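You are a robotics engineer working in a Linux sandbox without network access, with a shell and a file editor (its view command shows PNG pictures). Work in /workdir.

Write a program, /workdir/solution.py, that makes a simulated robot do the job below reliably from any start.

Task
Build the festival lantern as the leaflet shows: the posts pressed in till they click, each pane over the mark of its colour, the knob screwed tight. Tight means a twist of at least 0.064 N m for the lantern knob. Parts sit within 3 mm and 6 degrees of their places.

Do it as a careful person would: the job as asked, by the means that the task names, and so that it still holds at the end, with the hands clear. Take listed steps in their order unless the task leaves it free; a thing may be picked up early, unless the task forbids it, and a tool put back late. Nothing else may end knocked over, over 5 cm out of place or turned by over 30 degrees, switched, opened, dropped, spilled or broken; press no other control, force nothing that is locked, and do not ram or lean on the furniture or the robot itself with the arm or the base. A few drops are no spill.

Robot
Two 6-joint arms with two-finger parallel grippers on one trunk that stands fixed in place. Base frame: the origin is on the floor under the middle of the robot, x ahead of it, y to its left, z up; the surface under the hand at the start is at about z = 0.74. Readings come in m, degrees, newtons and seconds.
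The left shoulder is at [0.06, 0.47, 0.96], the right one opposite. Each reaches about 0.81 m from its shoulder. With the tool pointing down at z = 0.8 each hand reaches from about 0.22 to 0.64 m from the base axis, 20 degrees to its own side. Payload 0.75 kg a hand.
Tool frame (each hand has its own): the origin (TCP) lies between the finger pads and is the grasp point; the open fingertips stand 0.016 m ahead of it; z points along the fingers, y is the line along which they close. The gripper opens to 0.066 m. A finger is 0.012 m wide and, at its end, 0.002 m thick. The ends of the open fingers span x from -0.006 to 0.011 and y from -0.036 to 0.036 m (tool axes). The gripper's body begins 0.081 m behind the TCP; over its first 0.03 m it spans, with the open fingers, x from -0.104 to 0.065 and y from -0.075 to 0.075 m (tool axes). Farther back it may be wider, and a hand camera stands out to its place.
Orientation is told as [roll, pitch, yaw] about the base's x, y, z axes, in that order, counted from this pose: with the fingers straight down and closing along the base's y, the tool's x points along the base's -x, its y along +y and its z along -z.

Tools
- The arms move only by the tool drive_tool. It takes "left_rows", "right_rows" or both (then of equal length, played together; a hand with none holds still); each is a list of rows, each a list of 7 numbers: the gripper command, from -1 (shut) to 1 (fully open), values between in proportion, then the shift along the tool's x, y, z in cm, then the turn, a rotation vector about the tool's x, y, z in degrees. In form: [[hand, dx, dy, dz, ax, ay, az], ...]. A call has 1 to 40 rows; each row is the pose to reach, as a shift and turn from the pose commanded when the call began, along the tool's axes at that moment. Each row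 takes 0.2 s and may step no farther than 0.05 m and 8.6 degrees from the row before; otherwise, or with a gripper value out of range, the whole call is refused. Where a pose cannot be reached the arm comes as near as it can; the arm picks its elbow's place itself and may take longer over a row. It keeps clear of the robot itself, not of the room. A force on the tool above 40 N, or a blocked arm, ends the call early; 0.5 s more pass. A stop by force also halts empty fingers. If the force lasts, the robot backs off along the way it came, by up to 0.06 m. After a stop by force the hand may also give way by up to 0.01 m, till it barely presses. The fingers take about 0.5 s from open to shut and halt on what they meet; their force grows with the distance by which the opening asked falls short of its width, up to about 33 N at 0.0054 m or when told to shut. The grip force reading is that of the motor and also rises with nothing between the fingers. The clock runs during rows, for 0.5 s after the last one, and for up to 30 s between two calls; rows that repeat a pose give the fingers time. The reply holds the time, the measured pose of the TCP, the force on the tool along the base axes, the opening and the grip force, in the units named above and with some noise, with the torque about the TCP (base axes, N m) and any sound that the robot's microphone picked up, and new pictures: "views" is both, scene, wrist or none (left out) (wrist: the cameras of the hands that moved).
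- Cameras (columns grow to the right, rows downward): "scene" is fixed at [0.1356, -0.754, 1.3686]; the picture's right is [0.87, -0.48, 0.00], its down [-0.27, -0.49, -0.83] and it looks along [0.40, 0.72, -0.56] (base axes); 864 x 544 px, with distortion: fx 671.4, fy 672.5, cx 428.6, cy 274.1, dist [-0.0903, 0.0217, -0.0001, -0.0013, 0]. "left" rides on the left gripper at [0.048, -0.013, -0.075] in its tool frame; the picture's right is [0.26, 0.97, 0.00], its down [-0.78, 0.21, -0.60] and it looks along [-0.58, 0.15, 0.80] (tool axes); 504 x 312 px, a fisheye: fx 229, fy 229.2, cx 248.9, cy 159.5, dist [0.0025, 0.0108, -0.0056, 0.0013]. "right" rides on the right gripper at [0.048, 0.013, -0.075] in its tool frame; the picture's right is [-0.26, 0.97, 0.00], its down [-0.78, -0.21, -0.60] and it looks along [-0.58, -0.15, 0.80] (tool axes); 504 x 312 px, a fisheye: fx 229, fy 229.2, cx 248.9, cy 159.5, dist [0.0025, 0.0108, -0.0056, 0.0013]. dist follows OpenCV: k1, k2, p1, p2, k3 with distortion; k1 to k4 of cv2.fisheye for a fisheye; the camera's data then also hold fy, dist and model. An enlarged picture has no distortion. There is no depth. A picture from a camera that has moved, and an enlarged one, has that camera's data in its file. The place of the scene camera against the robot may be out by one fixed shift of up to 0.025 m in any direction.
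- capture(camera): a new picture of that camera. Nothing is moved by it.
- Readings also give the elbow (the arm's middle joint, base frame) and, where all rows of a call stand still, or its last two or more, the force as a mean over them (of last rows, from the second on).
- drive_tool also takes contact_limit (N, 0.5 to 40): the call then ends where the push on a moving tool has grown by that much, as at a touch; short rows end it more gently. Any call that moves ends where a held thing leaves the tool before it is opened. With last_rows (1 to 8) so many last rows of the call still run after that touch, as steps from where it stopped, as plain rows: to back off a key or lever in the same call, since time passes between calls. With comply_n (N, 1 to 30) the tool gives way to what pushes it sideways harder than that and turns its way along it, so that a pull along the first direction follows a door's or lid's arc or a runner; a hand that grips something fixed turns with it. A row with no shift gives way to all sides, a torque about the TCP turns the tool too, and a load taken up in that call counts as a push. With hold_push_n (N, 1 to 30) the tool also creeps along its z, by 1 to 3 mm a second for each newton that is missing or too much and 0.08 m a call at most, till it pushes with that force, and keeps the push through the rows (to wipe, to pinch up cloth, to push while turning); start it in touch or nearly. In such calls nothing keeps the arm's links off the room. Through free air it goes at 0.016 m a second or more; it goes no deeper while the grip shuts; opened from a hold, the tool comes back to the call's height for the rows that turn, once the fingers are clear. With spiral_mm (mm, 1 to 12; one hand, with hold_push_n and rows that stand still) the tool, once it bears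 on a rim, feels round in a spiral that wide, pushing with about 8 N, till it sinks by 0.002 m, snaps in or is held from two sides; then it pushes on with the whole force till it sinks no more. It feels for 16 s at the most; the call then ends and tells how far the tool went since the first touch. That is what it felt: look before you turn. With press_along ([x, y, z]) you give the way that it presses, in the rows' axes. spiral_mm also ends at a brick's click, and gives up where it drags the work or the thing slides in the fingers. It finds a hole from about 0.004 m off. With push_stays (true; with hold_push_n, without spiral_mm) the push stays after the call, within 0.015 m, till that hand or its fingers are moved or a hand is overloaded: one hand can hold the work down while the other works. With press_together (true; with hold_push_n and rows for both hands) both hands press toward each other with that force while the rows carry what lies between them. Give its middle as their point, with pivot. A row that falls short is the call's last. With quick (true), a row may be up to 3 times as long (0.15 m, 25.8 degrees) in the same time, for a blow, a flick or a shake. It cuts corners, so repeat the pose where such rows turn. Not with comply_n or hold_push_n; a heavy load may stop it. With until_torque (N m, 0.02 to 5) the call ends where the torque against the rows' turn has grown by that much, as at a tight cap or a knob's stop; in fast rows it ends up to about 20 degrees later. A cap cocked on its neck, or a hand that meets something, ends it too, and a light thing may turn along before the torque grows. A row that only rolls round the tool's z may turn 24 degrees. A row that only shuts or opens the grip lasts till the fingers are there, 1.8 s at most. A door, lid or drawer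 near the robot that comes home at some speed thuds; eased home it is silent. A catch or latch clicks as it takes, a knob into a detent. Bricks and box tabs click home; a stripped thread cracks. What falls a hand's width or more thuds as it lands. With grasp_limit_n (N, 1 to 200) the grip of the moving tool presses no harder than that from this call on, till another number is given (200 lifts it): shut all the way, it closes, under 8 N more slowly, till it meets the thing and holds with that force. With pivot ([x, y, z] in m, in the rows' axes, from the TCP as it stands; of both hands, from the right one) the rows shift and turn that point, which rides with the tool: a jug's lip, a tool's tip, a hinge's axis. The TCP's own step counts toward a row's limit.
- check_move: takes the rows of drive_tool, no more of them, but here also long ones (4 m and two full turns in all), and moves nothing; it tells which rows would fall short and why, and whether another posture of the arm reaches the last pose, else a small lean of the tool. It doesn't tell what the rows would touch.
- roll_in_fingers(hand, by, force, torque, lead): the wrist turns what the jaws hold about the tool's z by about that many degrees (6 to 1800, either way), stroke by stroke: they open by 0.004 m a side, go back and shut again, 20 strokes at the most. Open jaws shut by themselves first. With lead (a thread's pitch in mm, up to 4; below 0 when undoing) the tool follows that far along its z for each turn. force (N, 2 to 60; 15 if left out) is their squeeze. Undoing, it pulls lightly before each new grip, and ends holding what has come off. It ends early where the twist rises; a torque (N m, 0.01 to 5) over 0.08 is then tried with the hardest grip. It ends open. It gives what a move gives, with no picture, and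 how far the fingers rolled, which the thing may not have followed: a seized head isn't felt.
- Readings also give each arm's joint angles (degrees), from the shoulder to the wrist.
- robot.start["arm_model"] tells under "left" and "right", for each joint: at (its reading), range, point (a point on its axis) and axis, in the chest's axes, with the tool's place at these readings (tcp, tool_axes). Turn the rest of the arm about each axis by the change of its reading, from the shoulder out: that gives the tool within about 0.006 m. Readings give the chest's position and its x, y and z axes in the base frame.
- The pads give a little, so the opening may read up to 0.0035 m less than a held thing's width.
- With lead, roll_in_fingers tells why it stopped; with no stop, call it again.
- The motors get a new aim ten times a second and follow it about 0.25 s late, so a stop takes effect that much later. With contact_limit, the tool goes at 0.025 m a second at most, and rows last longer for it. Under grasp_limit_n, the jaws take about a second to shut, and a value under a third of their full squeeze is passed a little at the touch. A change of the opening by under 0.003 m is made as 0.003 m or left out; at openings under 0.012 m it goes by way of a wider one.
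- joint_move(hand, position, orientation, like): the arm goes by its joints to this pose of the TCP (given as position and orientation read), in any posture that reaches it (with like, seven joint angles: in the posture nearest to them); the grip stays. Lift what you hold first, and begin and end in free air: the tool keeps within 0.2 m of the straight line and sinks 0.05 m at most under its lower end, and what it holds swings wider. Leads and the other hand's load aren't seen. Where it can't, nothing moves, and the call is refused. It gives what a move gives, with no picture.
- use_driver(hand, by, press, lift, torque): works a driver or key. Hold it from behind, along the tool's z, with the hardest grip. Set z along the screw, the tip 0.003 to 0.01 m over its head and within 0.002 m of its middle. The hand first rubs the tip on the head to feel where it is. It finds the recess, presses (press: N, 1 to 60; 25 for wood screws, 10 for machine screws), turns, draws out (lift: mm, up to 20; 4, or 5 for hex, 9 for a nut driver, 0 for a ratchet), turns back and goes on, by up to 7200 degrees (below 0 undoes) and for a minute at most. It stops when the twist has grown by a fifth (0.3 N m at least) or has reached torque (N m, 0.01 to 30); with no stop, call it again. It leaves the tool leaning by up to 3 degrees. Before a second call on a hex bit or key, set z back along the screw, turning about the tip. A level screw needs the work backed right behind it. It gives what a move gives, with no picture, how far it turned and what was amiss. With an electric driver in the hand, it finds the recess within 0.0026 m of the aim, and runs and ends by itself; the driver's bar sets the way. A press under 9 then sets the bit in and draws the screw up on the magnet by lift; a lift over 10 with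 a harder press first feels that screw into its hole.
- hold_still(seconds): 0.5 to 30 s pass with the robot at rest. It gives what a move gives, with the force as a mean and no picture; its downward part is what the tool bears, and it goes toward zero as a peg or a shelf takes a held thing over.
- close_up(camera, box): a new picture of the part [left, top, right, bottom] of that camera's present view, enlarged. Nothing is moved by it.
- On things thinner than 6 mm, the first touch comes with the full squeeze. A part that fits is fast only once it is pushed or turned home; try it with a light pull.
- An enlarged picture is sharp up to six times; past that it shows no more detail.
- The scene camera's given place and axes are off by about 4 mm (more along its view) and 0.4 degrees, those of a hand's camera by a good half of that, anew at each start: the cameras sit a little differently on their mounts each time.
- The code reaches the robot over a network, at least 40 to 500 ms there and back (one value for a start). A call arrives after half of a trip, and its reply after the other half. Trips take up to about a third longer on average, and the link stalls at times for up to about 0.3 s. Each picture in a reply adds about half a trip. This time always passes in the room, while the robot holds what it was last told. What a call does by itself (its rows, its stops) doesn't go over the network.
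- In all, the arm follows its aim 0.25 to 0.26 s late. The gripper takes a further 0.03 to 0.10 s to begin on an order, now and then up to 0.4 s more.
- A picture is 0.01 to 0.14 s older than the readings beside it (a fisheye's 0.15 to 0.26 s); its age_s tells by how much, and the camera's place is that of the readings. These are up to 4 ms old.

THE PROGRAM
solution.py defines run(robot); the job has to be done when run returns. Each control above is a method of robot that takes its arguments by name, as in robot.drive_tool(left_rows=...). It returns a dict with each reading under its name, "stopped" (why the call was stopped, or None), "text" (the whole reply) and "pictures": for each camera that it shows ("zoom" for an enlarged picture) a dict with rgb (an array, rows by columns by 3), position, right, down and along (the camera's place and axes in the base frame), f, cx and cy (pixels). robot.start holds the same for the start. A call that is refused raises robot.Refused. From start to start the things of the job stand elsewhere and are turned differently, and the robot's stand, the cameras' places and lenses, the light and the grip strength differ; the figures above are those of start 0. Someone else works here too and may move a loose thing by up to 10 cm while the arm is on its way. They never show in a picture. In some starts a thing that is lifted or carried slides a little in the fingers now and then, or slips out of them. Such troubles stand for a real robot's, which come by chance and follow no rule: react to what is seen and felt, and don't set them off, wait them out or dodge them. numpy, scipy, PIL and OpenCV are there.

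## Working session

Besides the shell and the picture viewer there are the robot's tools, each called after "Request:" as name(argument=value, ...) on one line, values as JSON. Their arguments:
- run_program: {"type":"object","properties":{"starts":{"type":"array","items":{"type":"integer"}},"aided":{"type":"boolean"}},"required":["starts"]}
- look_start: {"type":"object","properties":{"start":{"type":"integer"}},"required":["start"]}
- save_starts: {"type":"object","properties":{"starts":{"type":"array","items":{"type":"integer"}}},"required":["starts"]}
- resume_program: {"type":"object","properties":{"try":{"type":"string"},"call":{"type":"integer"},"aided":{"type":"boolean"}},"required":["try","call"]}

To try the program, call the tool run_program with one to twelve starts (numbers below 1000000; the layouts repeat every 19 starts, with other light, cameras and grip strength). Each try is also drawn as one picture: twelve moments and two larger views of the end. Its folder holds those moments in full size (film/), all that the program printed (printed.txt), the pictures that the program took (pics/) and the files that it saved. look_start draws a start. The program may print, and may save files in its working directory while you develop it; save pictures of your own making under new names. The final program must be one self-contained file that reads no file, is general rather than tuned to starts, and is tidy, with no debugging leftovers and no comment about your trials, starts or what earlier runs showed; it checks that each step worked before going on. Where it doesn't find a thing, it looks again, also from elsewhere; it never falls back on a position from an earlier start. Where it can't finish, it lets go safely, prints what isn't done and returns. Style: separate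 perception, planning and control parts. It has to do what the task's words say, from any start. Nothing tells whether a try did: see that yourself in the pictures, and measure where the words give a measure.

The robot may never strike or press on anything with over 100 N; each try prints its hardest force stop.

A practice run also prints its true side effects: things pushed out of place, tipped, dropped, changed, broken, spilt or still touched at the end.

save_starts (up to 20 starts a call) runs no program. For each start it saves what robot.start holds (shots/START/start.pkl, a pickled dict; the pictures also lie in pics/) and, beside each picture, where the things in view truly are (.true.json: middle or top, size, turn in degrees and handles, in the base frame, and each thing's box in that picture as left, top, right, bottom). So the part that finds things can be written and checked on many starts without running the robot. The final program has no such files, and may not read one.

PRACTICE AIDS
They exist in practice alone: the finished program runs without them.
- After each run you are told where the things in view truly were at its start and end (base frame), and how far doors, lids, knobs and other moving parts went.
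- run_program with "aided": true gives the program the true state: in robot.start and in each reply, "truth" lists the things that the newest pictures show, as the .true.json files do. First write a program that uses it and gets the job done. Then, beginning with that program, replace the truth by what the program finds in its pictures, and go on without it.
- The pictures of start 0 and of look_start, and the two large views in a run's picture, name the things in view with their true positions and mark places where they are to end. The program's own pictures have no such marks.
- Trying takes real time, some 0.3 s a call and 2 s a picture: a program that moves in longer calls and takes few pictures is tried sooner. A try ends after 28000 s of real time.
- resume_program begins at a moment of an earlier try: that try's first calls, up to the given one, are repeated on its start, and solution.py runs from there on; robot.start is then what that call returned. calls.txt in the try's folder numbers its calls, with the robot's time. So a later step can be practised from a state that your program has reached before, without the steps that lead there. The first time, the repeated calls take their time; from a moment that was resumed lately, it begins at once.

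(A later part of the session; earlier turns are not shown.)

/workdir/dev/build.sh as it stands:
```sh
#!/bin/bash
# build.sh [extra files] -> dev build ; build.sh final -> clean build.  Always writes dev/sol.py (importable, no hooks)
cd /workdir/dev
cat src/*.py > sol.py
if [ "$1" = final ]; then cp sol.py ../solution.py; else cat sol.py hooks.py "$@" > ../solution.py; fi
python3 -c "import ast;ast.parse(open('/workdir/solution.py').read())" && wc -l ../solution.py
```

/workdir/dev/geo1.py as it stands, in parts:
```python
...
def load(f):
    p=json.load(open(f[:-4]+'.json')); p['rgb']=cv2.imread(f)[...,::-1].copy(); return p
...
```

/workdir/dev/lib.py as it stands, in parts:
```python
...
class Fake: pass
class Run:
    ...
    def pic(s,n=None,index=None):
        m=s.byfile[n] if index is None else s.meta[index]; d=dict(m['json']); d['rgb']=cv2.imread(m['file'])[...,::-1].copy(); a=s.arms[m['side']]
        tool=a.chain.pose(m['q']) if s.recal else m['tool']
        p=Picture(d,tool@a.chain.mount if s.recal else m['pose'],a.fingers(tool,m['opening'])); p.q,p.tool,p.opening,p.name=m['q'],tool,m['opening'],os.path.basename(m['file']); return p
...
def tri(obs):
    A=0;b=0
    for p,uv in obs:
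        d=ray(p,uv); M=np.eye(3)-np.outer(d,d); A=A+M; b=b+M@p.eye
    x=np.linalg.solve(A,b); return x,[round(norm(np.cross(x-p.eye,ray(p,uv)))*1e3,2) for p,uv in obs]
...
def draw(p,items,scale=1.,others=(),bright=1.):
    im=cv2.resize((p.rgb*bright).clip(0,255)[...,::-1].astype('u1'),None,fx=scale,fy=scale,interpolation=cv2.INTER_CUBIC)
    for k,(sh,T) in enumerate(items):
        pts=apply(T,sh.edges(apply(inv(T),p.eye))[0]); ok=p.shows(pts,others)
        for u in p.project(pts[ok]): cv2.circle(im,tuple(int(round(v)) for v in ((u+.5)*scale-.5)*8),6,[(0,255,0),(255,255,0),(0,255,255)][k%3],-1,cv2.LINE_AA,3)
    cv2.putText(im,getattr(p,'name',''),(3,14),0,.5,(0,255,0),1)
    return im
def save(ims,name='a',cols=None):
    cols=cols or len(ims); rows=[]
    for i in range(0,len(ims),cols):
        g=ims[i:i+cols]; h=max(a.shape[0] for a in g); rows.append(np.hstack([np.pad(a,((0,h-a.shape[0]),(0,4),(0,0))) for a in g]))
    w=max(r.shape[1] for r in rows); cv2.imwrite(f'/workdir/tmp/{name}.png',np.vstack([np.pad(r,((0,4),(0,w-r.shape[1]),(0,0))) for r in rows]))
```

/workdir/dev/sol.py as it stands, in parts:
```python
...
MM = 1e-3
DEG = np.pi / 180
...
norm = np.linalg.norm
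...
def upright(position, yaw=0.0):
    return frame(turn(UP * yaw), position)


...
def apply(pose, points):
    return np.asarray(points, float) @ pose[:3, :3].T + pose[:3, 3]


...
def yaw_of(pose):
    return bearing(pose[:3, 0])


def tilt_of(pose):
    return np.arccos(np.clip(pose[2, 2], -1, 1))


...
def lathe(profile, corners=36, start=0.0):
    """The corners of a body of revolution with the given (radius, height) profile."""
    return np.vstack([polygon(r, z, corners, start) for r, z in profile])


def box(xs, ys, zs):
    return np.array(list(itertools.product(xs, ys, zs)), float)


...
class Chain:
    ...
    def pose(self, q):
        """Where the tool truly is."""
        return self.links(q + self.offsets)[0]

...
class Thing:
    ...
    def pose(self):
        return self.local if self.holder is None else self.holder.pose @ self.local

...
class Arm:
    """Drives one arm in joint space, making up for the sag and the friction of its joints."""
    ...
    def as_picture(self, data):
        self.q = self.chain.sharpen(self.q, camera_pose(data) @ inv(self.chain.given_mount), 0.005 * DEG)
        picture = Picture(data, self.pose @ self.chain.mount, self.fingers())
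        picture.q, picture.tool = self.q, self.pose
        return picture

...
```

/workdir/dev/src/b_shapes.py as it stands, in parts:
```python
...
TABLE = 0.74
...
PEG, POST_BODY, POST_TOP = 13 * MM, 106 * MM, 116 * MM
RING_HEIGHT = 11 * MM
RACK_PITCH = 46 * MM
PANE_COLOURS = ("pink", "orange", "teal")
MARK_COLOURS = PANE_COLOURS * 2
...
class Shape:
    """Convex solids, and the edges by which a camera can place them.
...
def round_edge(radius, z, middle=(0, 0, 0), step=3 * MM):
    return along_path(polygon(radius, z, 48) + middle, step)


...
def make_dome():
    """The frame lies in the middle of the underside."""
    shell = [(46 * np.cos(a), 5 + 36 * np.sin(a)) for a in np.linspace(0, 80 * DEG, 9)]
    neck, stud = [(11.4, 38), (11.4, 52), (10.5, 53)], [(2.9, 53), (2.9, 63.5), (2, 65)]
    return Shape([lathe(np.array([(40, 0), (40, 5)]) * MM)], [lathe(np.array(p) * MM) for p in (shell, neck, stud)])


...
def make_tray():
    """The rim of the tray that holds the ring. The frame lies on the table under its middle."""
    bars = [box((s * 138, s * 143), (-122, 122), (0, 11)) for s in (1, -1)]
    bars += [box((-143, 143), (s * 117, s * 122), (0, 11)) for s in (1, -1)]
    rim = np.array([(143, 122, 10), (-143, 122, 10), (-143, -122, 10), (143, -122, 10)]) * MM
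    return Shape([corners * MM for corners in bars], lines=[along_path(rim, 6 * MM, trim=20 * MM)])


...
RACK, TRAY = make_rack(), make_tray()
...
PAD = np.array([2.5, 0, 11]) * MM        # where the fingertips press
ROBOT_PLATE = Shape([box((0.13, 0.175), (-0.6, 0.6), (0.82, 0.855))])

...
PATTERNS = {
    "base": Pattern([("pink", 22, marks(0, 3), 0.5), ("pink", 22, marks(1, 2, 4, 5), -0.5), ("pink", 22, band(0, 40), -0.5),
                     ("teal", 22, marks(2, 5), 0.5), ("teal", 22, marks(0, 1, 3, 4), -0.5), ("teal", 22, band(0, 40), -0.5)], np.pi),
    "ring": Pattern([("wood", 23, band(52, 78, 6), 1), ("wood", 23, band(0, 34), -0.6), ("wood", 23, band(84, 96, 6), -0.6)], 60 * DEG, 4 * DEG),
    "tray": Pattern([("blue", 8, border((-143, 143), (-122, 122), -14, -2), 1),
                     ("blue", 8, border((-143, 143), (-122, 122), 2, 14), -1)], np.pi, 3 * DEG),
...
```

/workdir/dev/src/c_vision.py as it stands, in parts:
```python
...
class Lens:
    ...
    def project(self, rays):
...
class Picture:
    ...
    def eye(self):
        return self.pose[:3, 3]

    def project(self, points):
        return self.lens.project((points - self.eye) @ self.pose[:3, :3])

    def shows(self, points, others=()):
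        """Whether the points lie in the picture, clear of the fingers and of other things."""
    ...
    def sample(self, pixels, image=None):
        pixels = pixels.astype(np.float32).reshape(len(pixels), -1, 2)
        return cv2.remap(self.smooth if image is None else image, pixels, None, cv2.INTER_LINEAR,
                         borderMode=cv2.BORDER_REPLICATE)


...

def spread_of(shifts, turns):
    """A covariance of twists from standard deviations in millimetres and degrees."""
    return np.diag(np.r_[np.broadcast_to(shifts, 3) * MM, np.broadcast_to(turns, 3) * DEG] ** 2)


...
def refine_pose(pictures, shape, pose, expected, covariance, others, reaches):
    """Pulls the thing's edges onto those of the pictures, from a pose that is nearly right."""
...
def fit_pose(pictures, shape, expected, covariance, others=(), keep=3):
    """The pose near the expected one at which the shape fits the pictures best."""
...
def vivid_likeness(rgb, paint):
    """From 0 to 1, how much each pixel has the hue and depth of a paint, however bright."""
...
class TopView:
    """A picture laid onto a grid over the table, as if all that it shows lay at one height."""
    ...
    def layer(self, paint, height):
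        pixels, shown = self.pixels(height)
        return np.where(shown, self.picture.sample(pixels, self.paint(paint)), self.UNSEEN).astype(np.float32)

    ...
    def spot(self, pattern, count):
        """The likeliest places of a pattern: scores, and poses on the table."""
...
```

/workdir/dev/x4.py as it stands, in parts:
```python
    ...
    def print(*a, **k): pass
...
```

View /workdir/tmp/a.png

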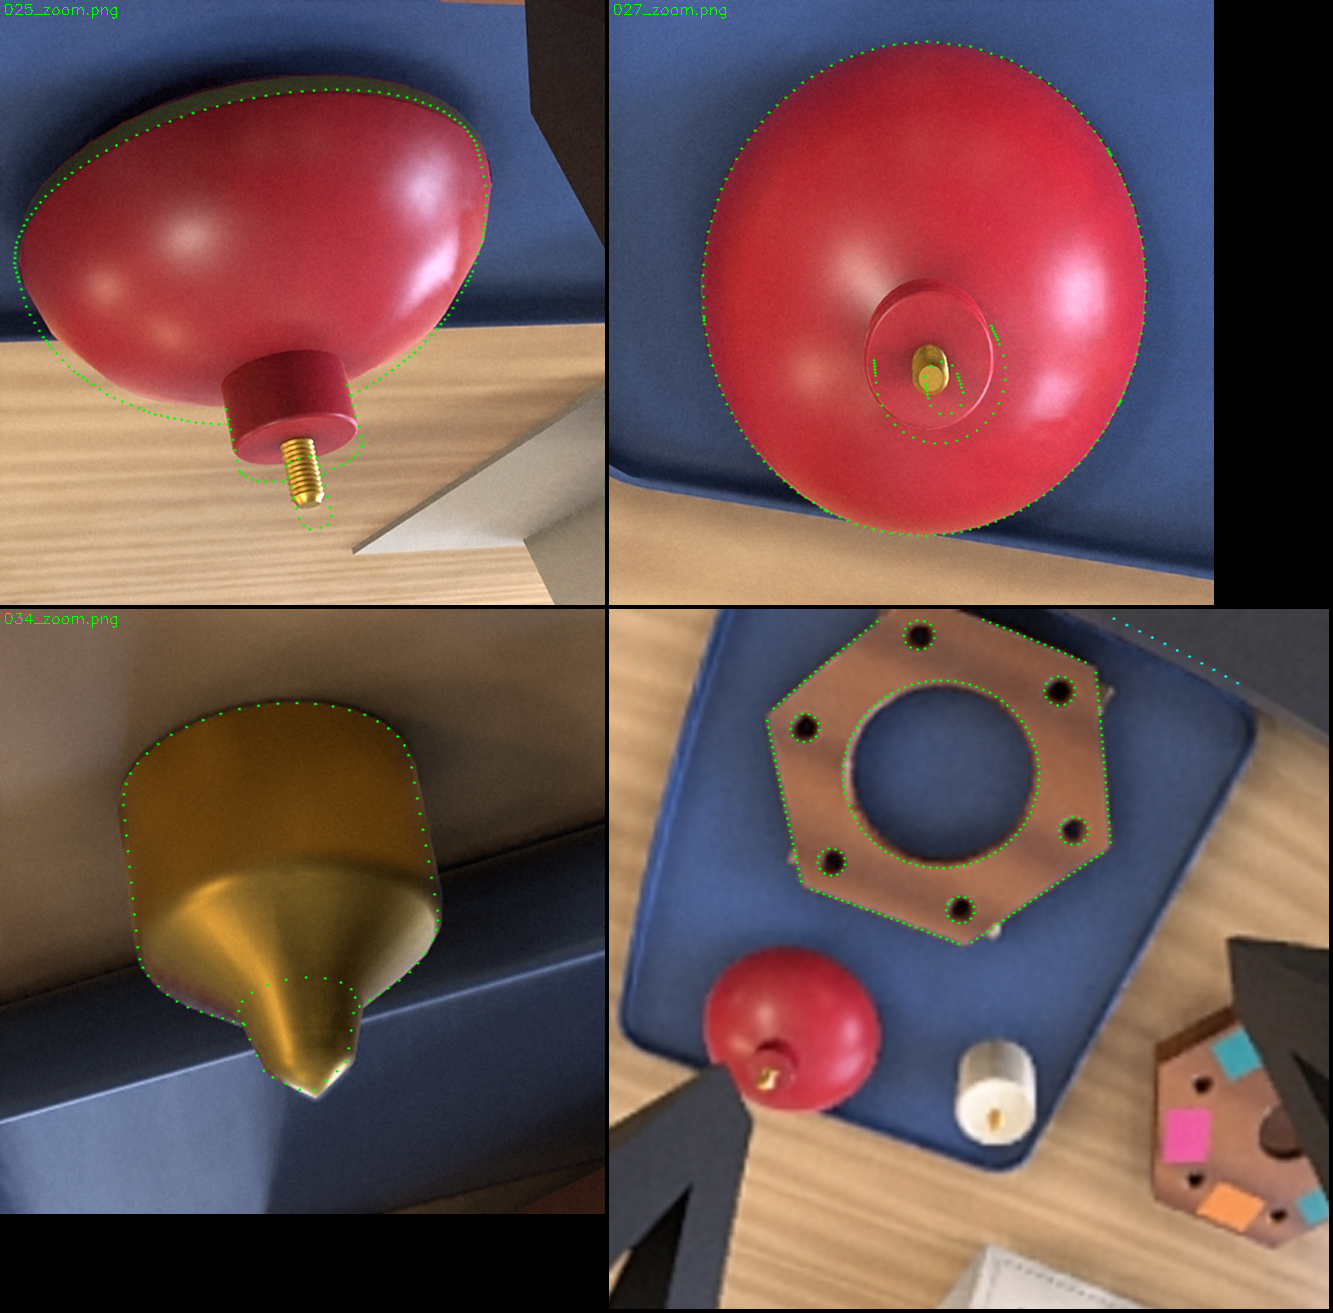

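```bash
cd /workdir/dev && cat > m8.py <<'E'
from lib import *
r=Run('006_start1',True); ims=[]
P=[r.pic(k) for k in (25,27,30)]
a,e=tri([(P[0],np.array([311,501])/1.2),(P[1],np.array([931-609,378])/1.2)]); print(a*1e3,e)
neck, stud = [(11.4, 38), (11.4, 52), (10.5, 53)], [(2.9, 53), (2.9, 63.5), (2, 65)]
shell = [(46 * np.cos(a), 5 + 36 * np.sin(a)) for a in np.linspace(0, 80 * DEG, 9)]
N=Shape([lathe(np.array(shell)*MM)],[lathe(np.array(p)*MM) for p in (neck,stud)],lines=[round_edge(11*MM,53*MM,step=1.5*MM)],step=1*MM)
f=fit_pose(P,N,upright(a-[0,0,.065]),spread_of((2,2,1),(2,2,.1))); print(f.share,f.pose[:3,3]*1e3,tilt_of(f.pose)/DEG); T=f.pose
def score(sh,T):
    f=refine_pose(P,sh,T,T,spread_of(1,(2,2,.1)),(),(1.5*MM,1.5*MM,.8*MM,.5*MM)); return f
best=[]
for R in (45.5,46,46.5):
  for z0 in (3,4,5,6):
    for zc in (0,2,4):
      for H in (40,41,42):
        sh=[(R,z0)]+[(R*np.cos(a),z0+zc+(H-z0-zc)*np.sin(a)) for a in np.linspace(0,80*DEG,9)]
        S=Shape([],[lathe(np.array(p)*MM) for p in (sh,neck,stud)],lines=[round_edge(11*MM,53*MM)])
        g=score(S,T); best.append((g.share,R,z0,zc,H,g.pose,S))
best.sort(key=lambda b:-b[0])
for b in best[:8]: print(np.round(b[:5],3),b[5][:3,3]*1e3,round(tilt_of(b[5])/DEG,2))
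T,S=best[0][5:]
ims+=[draw(p,[(S,T)],1.3,bright=1.5) for p in P]
save(ims,cols=3)
E
python3 m8.py
```

```text
[ 459.57 -277.    807.57] [np.float64(0.82), np.float64(0.82)]
0.6006333630509649 [ 460.83 -276.88  743.04] 1.4973415874589688
[ 0.65 46.    6.    4.   41.  ] [ 460.93 -278.28  742.6 ] 2.41
[ 0.63 46.    6.    4.   40.  ] [ 460.9  -278.2   742.84] 2.13
[ 0.62 46.    5.    4.   40.  ] [ 461.14 -278.13  743.11] 2.2
[ 0.62 46.    4.    4.   40.  ] [ 461.24 -277.98  743.23] 2.38
[ 0.62 46.    6.    4.   42.  ] [ 460.92 -278.33  742.48] 2.56
[ 0.62 46.5   4.    2.   41.  ] [ 461.53 -277.97  742.77] 2.36
[ 0.62 46.    5.    4.   41.  ] [ 461.12 -278.16  742.92] 2.22
[ 0.62 46.5   5.    0.   42.  ] [ 461.54 -277.9   743.15] 2.62
```

View /workdir/tmp/a.png

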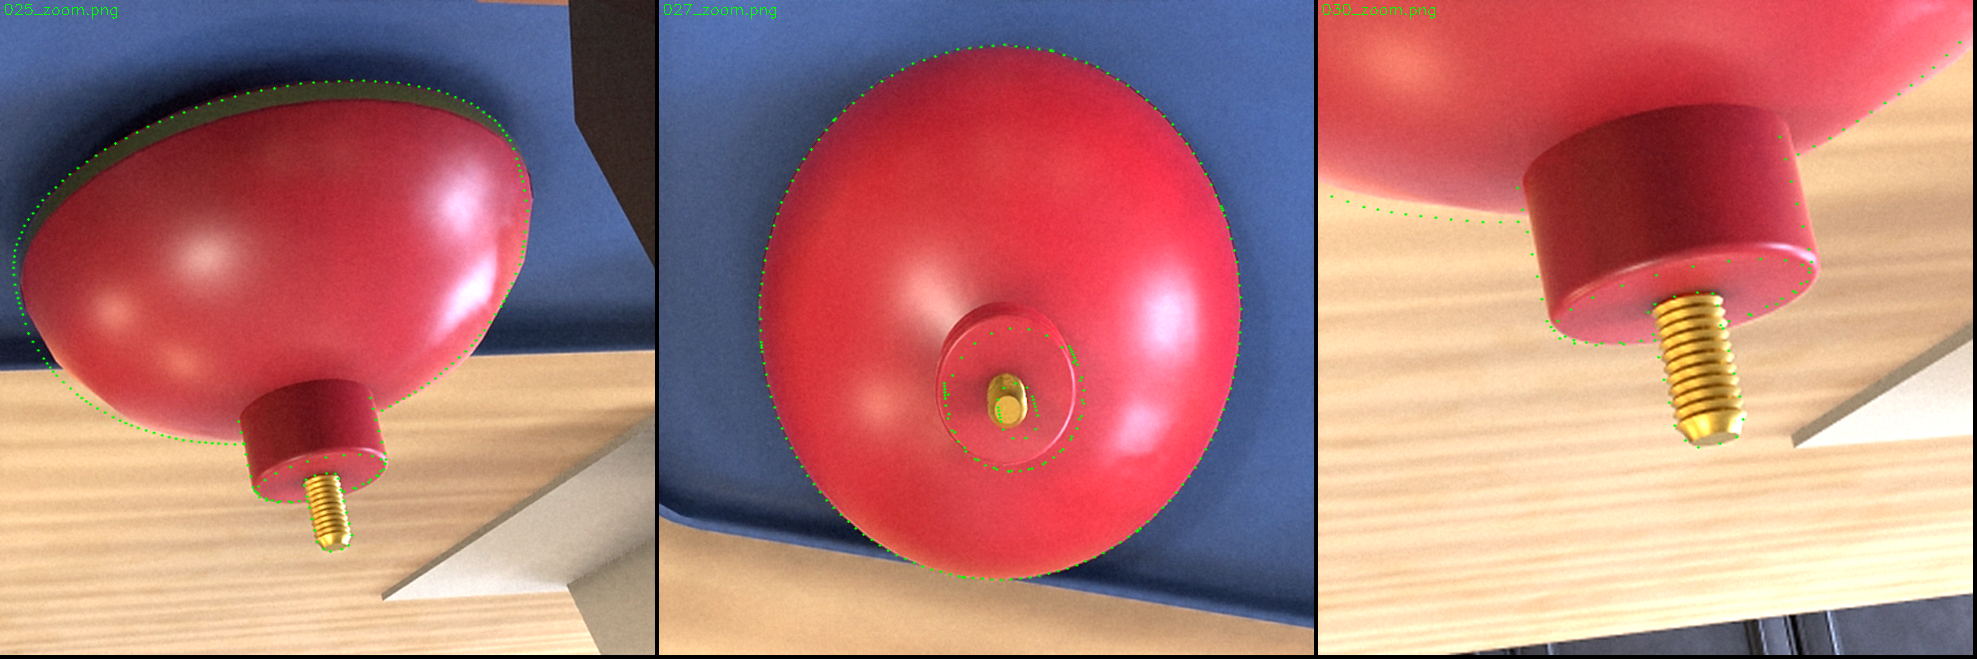

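```bash
cd /workdir/dev && cat x3.py; cat m7.py; python3 m7.py 2>&1 | head -60; grep -n "slip\|slid" ../runs/*/printed.txt | head
```

```text
def experiment(robot):
    L = Arm(robot, 'left'); L.anchor(); rng = np.random.default_rng(1)
    q = L.chain.joints(frame(tool_rotation(-30 * DEG, 15 * DEG), (.52, .25, .95))); xgo(L, q)
    centre = L.lag.mean(0); L.drive([L.q - centre] * 2)
    for j, amps in ((4, (.8, 1.3, 2.2)), (2, (1.3,)), (0, (.4,))):
        for amp in amps:
            for s in (1, -1):
                out = []
                for i in range(4):
                    q0 = L.q.copy(); aim = L.q - centre; aim[j] += rng.uniform(-.4, .4) * DEG * (.3 if j == 0 else 1); back = aim.copy(); back[j] -= s * amp * DEG
                    L.drive([back, back, aim]); e = (L.q - aim - centre) / DEG; d = (L.q - q0) / DEG; d[j] = 0
                    out.append('%5.2f(%.2f)' % (e[j], np.abs(d[:5]).max()))
                print(j, amp, s, *out)
from lib import *
r=Run('009_start1',True); P={n:r.pic(n) for n in (34,37,88,90,92,93)}
k=504/480
tip,e=tri([(P[34],(251*k,386*k)),(P[37],((704-480)*k,272*k))]); print(tip*1e3,e)
H=[n for n in r.notes if isinstance(n[0],str) and n[0]=='held']
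_,tool,op,post=H[0]
ims=[side(P[34],tip,(-16,16),(-36,4),14,2),side(P[88],post[:3,3],(-14,14),(-18,12),18,2)]
_,tool,op,post=H[1]; s=np.sign((P[90].eye-tool[:3,3])@tool[:3,1]); print(s,apply(inv(tool),P[90].eye))
ims.append(ortho(P[90],apply(tool,(0,s*op/2,0)),tool[:3,0],-tool[:3,2],(-70,90),(-30,130),3.5,10))
_,tool,op,post=H[2]; print(apply(inv(tool),P[92].eye))
ims.append(ortho(P[92],tool[:3,3],tool[:3,1],-tool[:3,2],(-70,70),(-30,130),3.5,10))
save(ims)
[ 345.83 -375.26  768.45] [np.float64(0.16), np.float64(0.16)]
-1.0 [ 0.07 -0.25 -0.07]
[-0.26 -0.02 -0.07]
```

```bash
cd /workdir/dev && python3 - <<'E'
s=open('src/b_shapes.py').read()
s=s.replace('''    shell = [(46 * np.cos(a), 5 + 36 * np.sin(a)) for a in np.linspace(0, 80 * DEG, 9)]
''','''    shell = [(46, 6)] + [(46 * np.cos(a), 9.5 + 31 * np.sin(a)) for a in np.linspace(0, 80 * DEG, 9)]
''')
s=s.replace('''Shape([lathe(np.array([(40, 0), (40, 5)]) * MM)],''','''Shape([lathe(np.array([(40, 0), (40, 6)]) * MM)],''')
s=s.replace('''rim = np.array([(143, 122, 10), (-143, 122, 10), (-143, -122, 10), (143, -122, 10)]) * MM''','''rim = np.array([(143, 122, 11), (-143, 122, 11), (-143, -122, 11), (143, -122, 11)]) * MM''')
s=s.replace('''ROBOT_PLATE = Shape([box((0.13, 0.175), (-0.6, 0.6), (0.82, 0.855))])''','''ROBOT_PLATE = Shape([box((0.05, 0.175), (-0.6, 0.6), (0.82, 0.855))])''')
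s=s.replace('''RING_HEIGHT = 11 * MM
''','''RING_HEIGHT = 11 * MM
RECESS, SPIGOT, NECK_TOP, STUD_TOP = 10 * MM, 6 * MM, 53 * MM, 65 * MM
''')
open('src/b_shapes.py','w').write(s)

s=open('src/c_vision.py').read()
s=s.replace('''def spread_of(shifts, turns):
    """A covariance of twists from standard deviations in millimetres and degrees."""
    return np.diag(np.r_[np.broadcast_to(shifts, 3) * MM, np.broadcast_to(turns, 3) * DEG] ** 2)
''','''def spread_of(shifts, turns, about=np.eye(4)):
    """A covariance of a thing's twists, from deviations in millimetres and degrees of a frame on it."""
    rotation, place = about[:3, :3], about[:3, 3]
    carry = np.block([[rotation, np.cross(place, rotation.T).T], [np.zeros((3, 3)), rotation]])
    return carry @ np.diag(np.r_[np.broadcast_to(shifts, 3) * MM, np.broadcast_to(turns, 3) * DEG] ** 2) @ carry.T
''')
s+='''

def pane_colour(picture, pose, others):
    """The colour of the pane at this pose, or None if it does not show plainly."""
    points = apply(pose, box(np.linspace(-0.022, 0.022, 12), [0], np.linspace(0.03, 0.1, 15)))
    points = points[picture.shows(points, others)]
    if len(points) < 10:
        return None
    rgb = picture.sample(picture.project(points))
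    votes = np.array([vivid_likeness(rgb, colour).mean() for colour in PANE_COLOURS])
    return PANE_COLOURS[votes.argmax()] if votes.max() > 0.2 + 2 * np.median(votes) else None


def free_table(views, base):
    """For each cell of the views' grid, how far it is to the nearest place that is not bare table."""
    bare = np.max([view.layer("table", 0) for view in views], axis=0) > 0.5
    bare |= norm(views[0].grid - base, axis=2) < 0.095
    bare = cv2.morphologyEx(bare.astype(np.uint8), cv2.MORPH_CLOSE, np.ones((4, 4), np.uint8))
    return cv2.distanceTransform(np.pad(bare, 1), cv2.DIST_L2, 5)[1:-1, 1:-1] * TopView.CELL
'''
open('src/c_vision.py','w').write(s)
E
./build.sh; cat > t_free.py <<'E'
from lib import *
ims=[]
for s in (0,5,11,13,16,17):
    r=Run(f'011_start{s}',True); ks=[k for k in sorted(r.byfile) if 'zoom' not in r.byfile[k]['file']]
    T=[n[1] for n in r.notes if n[0]=='base'][0]
    V=[TopView(r.pic(k),others=[(ROBOT_PLATE,np.eye(4))]) for k in ks[1:3]+ks[-3:]]
    d=free_table(V,T[:3,3]*[1,1,0]+[0,0,TABLE]); im=np.dstack([(d>0)*120,(d>.08)*255,(d>.092)*255]).astype('u1')[::-1,::-1]
    ims.append(cv2.resize(im,None,fx=1.4,fy=1.4))
    out=[]
    for v in V[2:]:
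        sc,Tt=v.spot(PATTERNS['tray'],1)[0]; g=fit_pose([v.picture],TRAY,Tt,spread_of((3,3,.3),(.1,.1,2))); out.append('%.2f %s %.0f | %.2f %.0f %s %.1f'%(sc,Tt[:2,3]*1e3,yaw_of(Tt)/DEG,g.share,g.count,g.pose[:2,3]*1e3,yaw_of(g.pose)/DEG))
    print(s,*out,sep='\n   ')
save(ims,cols=3)
E
python3 t_free.py
python3 - <<'E'
import sys; sys.path.insert(0,'/workdir/dev')
from lib import *
for n in (1,2,5,12):
    r=Run(f'011_start0',True)
    break
for s in range(0,19,2):
    st=pickle.load(open(f'/workdir/shots/{s}/start.pkl','rb')); f=Fake(); f.start=st; a=Arm(f,'left'); p=a.as_picture(st['pictures']['left'])
    t0=time.time(); c=TopView(p,np.array([(.12,-.1),(.8,.6)])).spot(PATTERNS['rack'],2)
    from m9 import TR
    print(s,['%.2f %s %.0f'%(sc,(T[:2,3]-TR[s]['posts'][:2])*1e3,yaw_of(T)/DEG) for sc,T in c],'%.1f'%(time.time()-t0))
E
```

```text
1204 ../solution.py
0
   0.46 [ 471. -249.] 0 | 0.70 78 [ 471.09 -251.8 ] -0.7
   0.42 [ 471. -249.] 0 | 0.65 65 [ 468.09 -251.53] -0.8
   0.29 [ 393. -246.] 177 | 0.73 41 [ 392.13 -247.09] 178.9
5
   0.52 [ 366. -456.] 177 | 0.62 68 [ 359.68 -451.44] 178.3
   0.31 [ 363. -453.] 177 | 0.69 41 [ 361.65 -450.83] 178.3
   0.37 [ 357. -453.] 177 | 0.79 66 [ 358.72 -459.86] 178.4
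11
   0.48 [ 366. -336.] 3 | 0.51 67 [ 364.94 -333.94] 0.8
   0.30 [ 357. -339.] 0 | 0.90 59 [ 357.5  -340.81] 0.8
   0.26 [ 354. -339.] 3 | 0.79 56 [ 354.1  -335.41] 0.9
13
   0.49 [ 414. -294.] 0 | 0.56 63 [ 413.85 -294.69] 0.1
   0.39 [ 405. -294.] 0 | 0.69 60 [ 408.04 -294.98] 0.2
   0.30 [ 405. -294.] 0 | 0.56 34 [ 406.2  -289.91] 0.2
16
   0.53 [ 309. -342.] 0 | 0.64 68 [ 307.74 -342.86] 0.5
   0.29 [ 309. -342.] 0 | 0.89 45 [ 308.92 -342.59] 0.5
   0.28 [ 309. -339.] 0 | 0.78 44 [ 307.69 -336.11] 0.5
17
   0.47 [ 306. -357.] 177 | 0.60 66 [ 306.51 -359.54] 177.8
   0.23 [ 306. -357.] 177 | 0.81 40 [ 307.37 -360.61] 177.9
   0.22 [ 303. -351.] 177 | 0.76 44 [ 304.22 -346.88] 178.2
0 ['0.49 [14. 13.] 3', '0.41 [59. 13.] 3'] 3.3
2 ['0.36 [77.  8.] 0', '0.35 [-13.   8.] 0'] 3.3
4 ['0.37 [-4. 11.] -6', '0.37 [89.  2.] -6'] 3.2
6 ['0.47 [-13.  15.] 3', '0.44 [35. 18.] 3'] 3.5
8 ['0.57 [ -8. -16.] 0', '0.48 [ 37. -16.] 0'] 3.4
10 ['0.34 [ 63. -18.] -72', '0.34 [ 363. -141.] 123'] 3.3
12 ['0.23 [149. 257.] 96', '0.23 [-103.  467.] -87'] 3.3
14 ['0.35 [ 28. -14.] -9', '0.35 [ 313. -170.] 129'] 3.6
16 ['0.51 [-9. -2.] -9', '0.44 [-54.   7.] -9'] 3.3
18 ['0.52 [-7.  2.] 0', '0.45 [38.  2.] 0'] 3.4
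```

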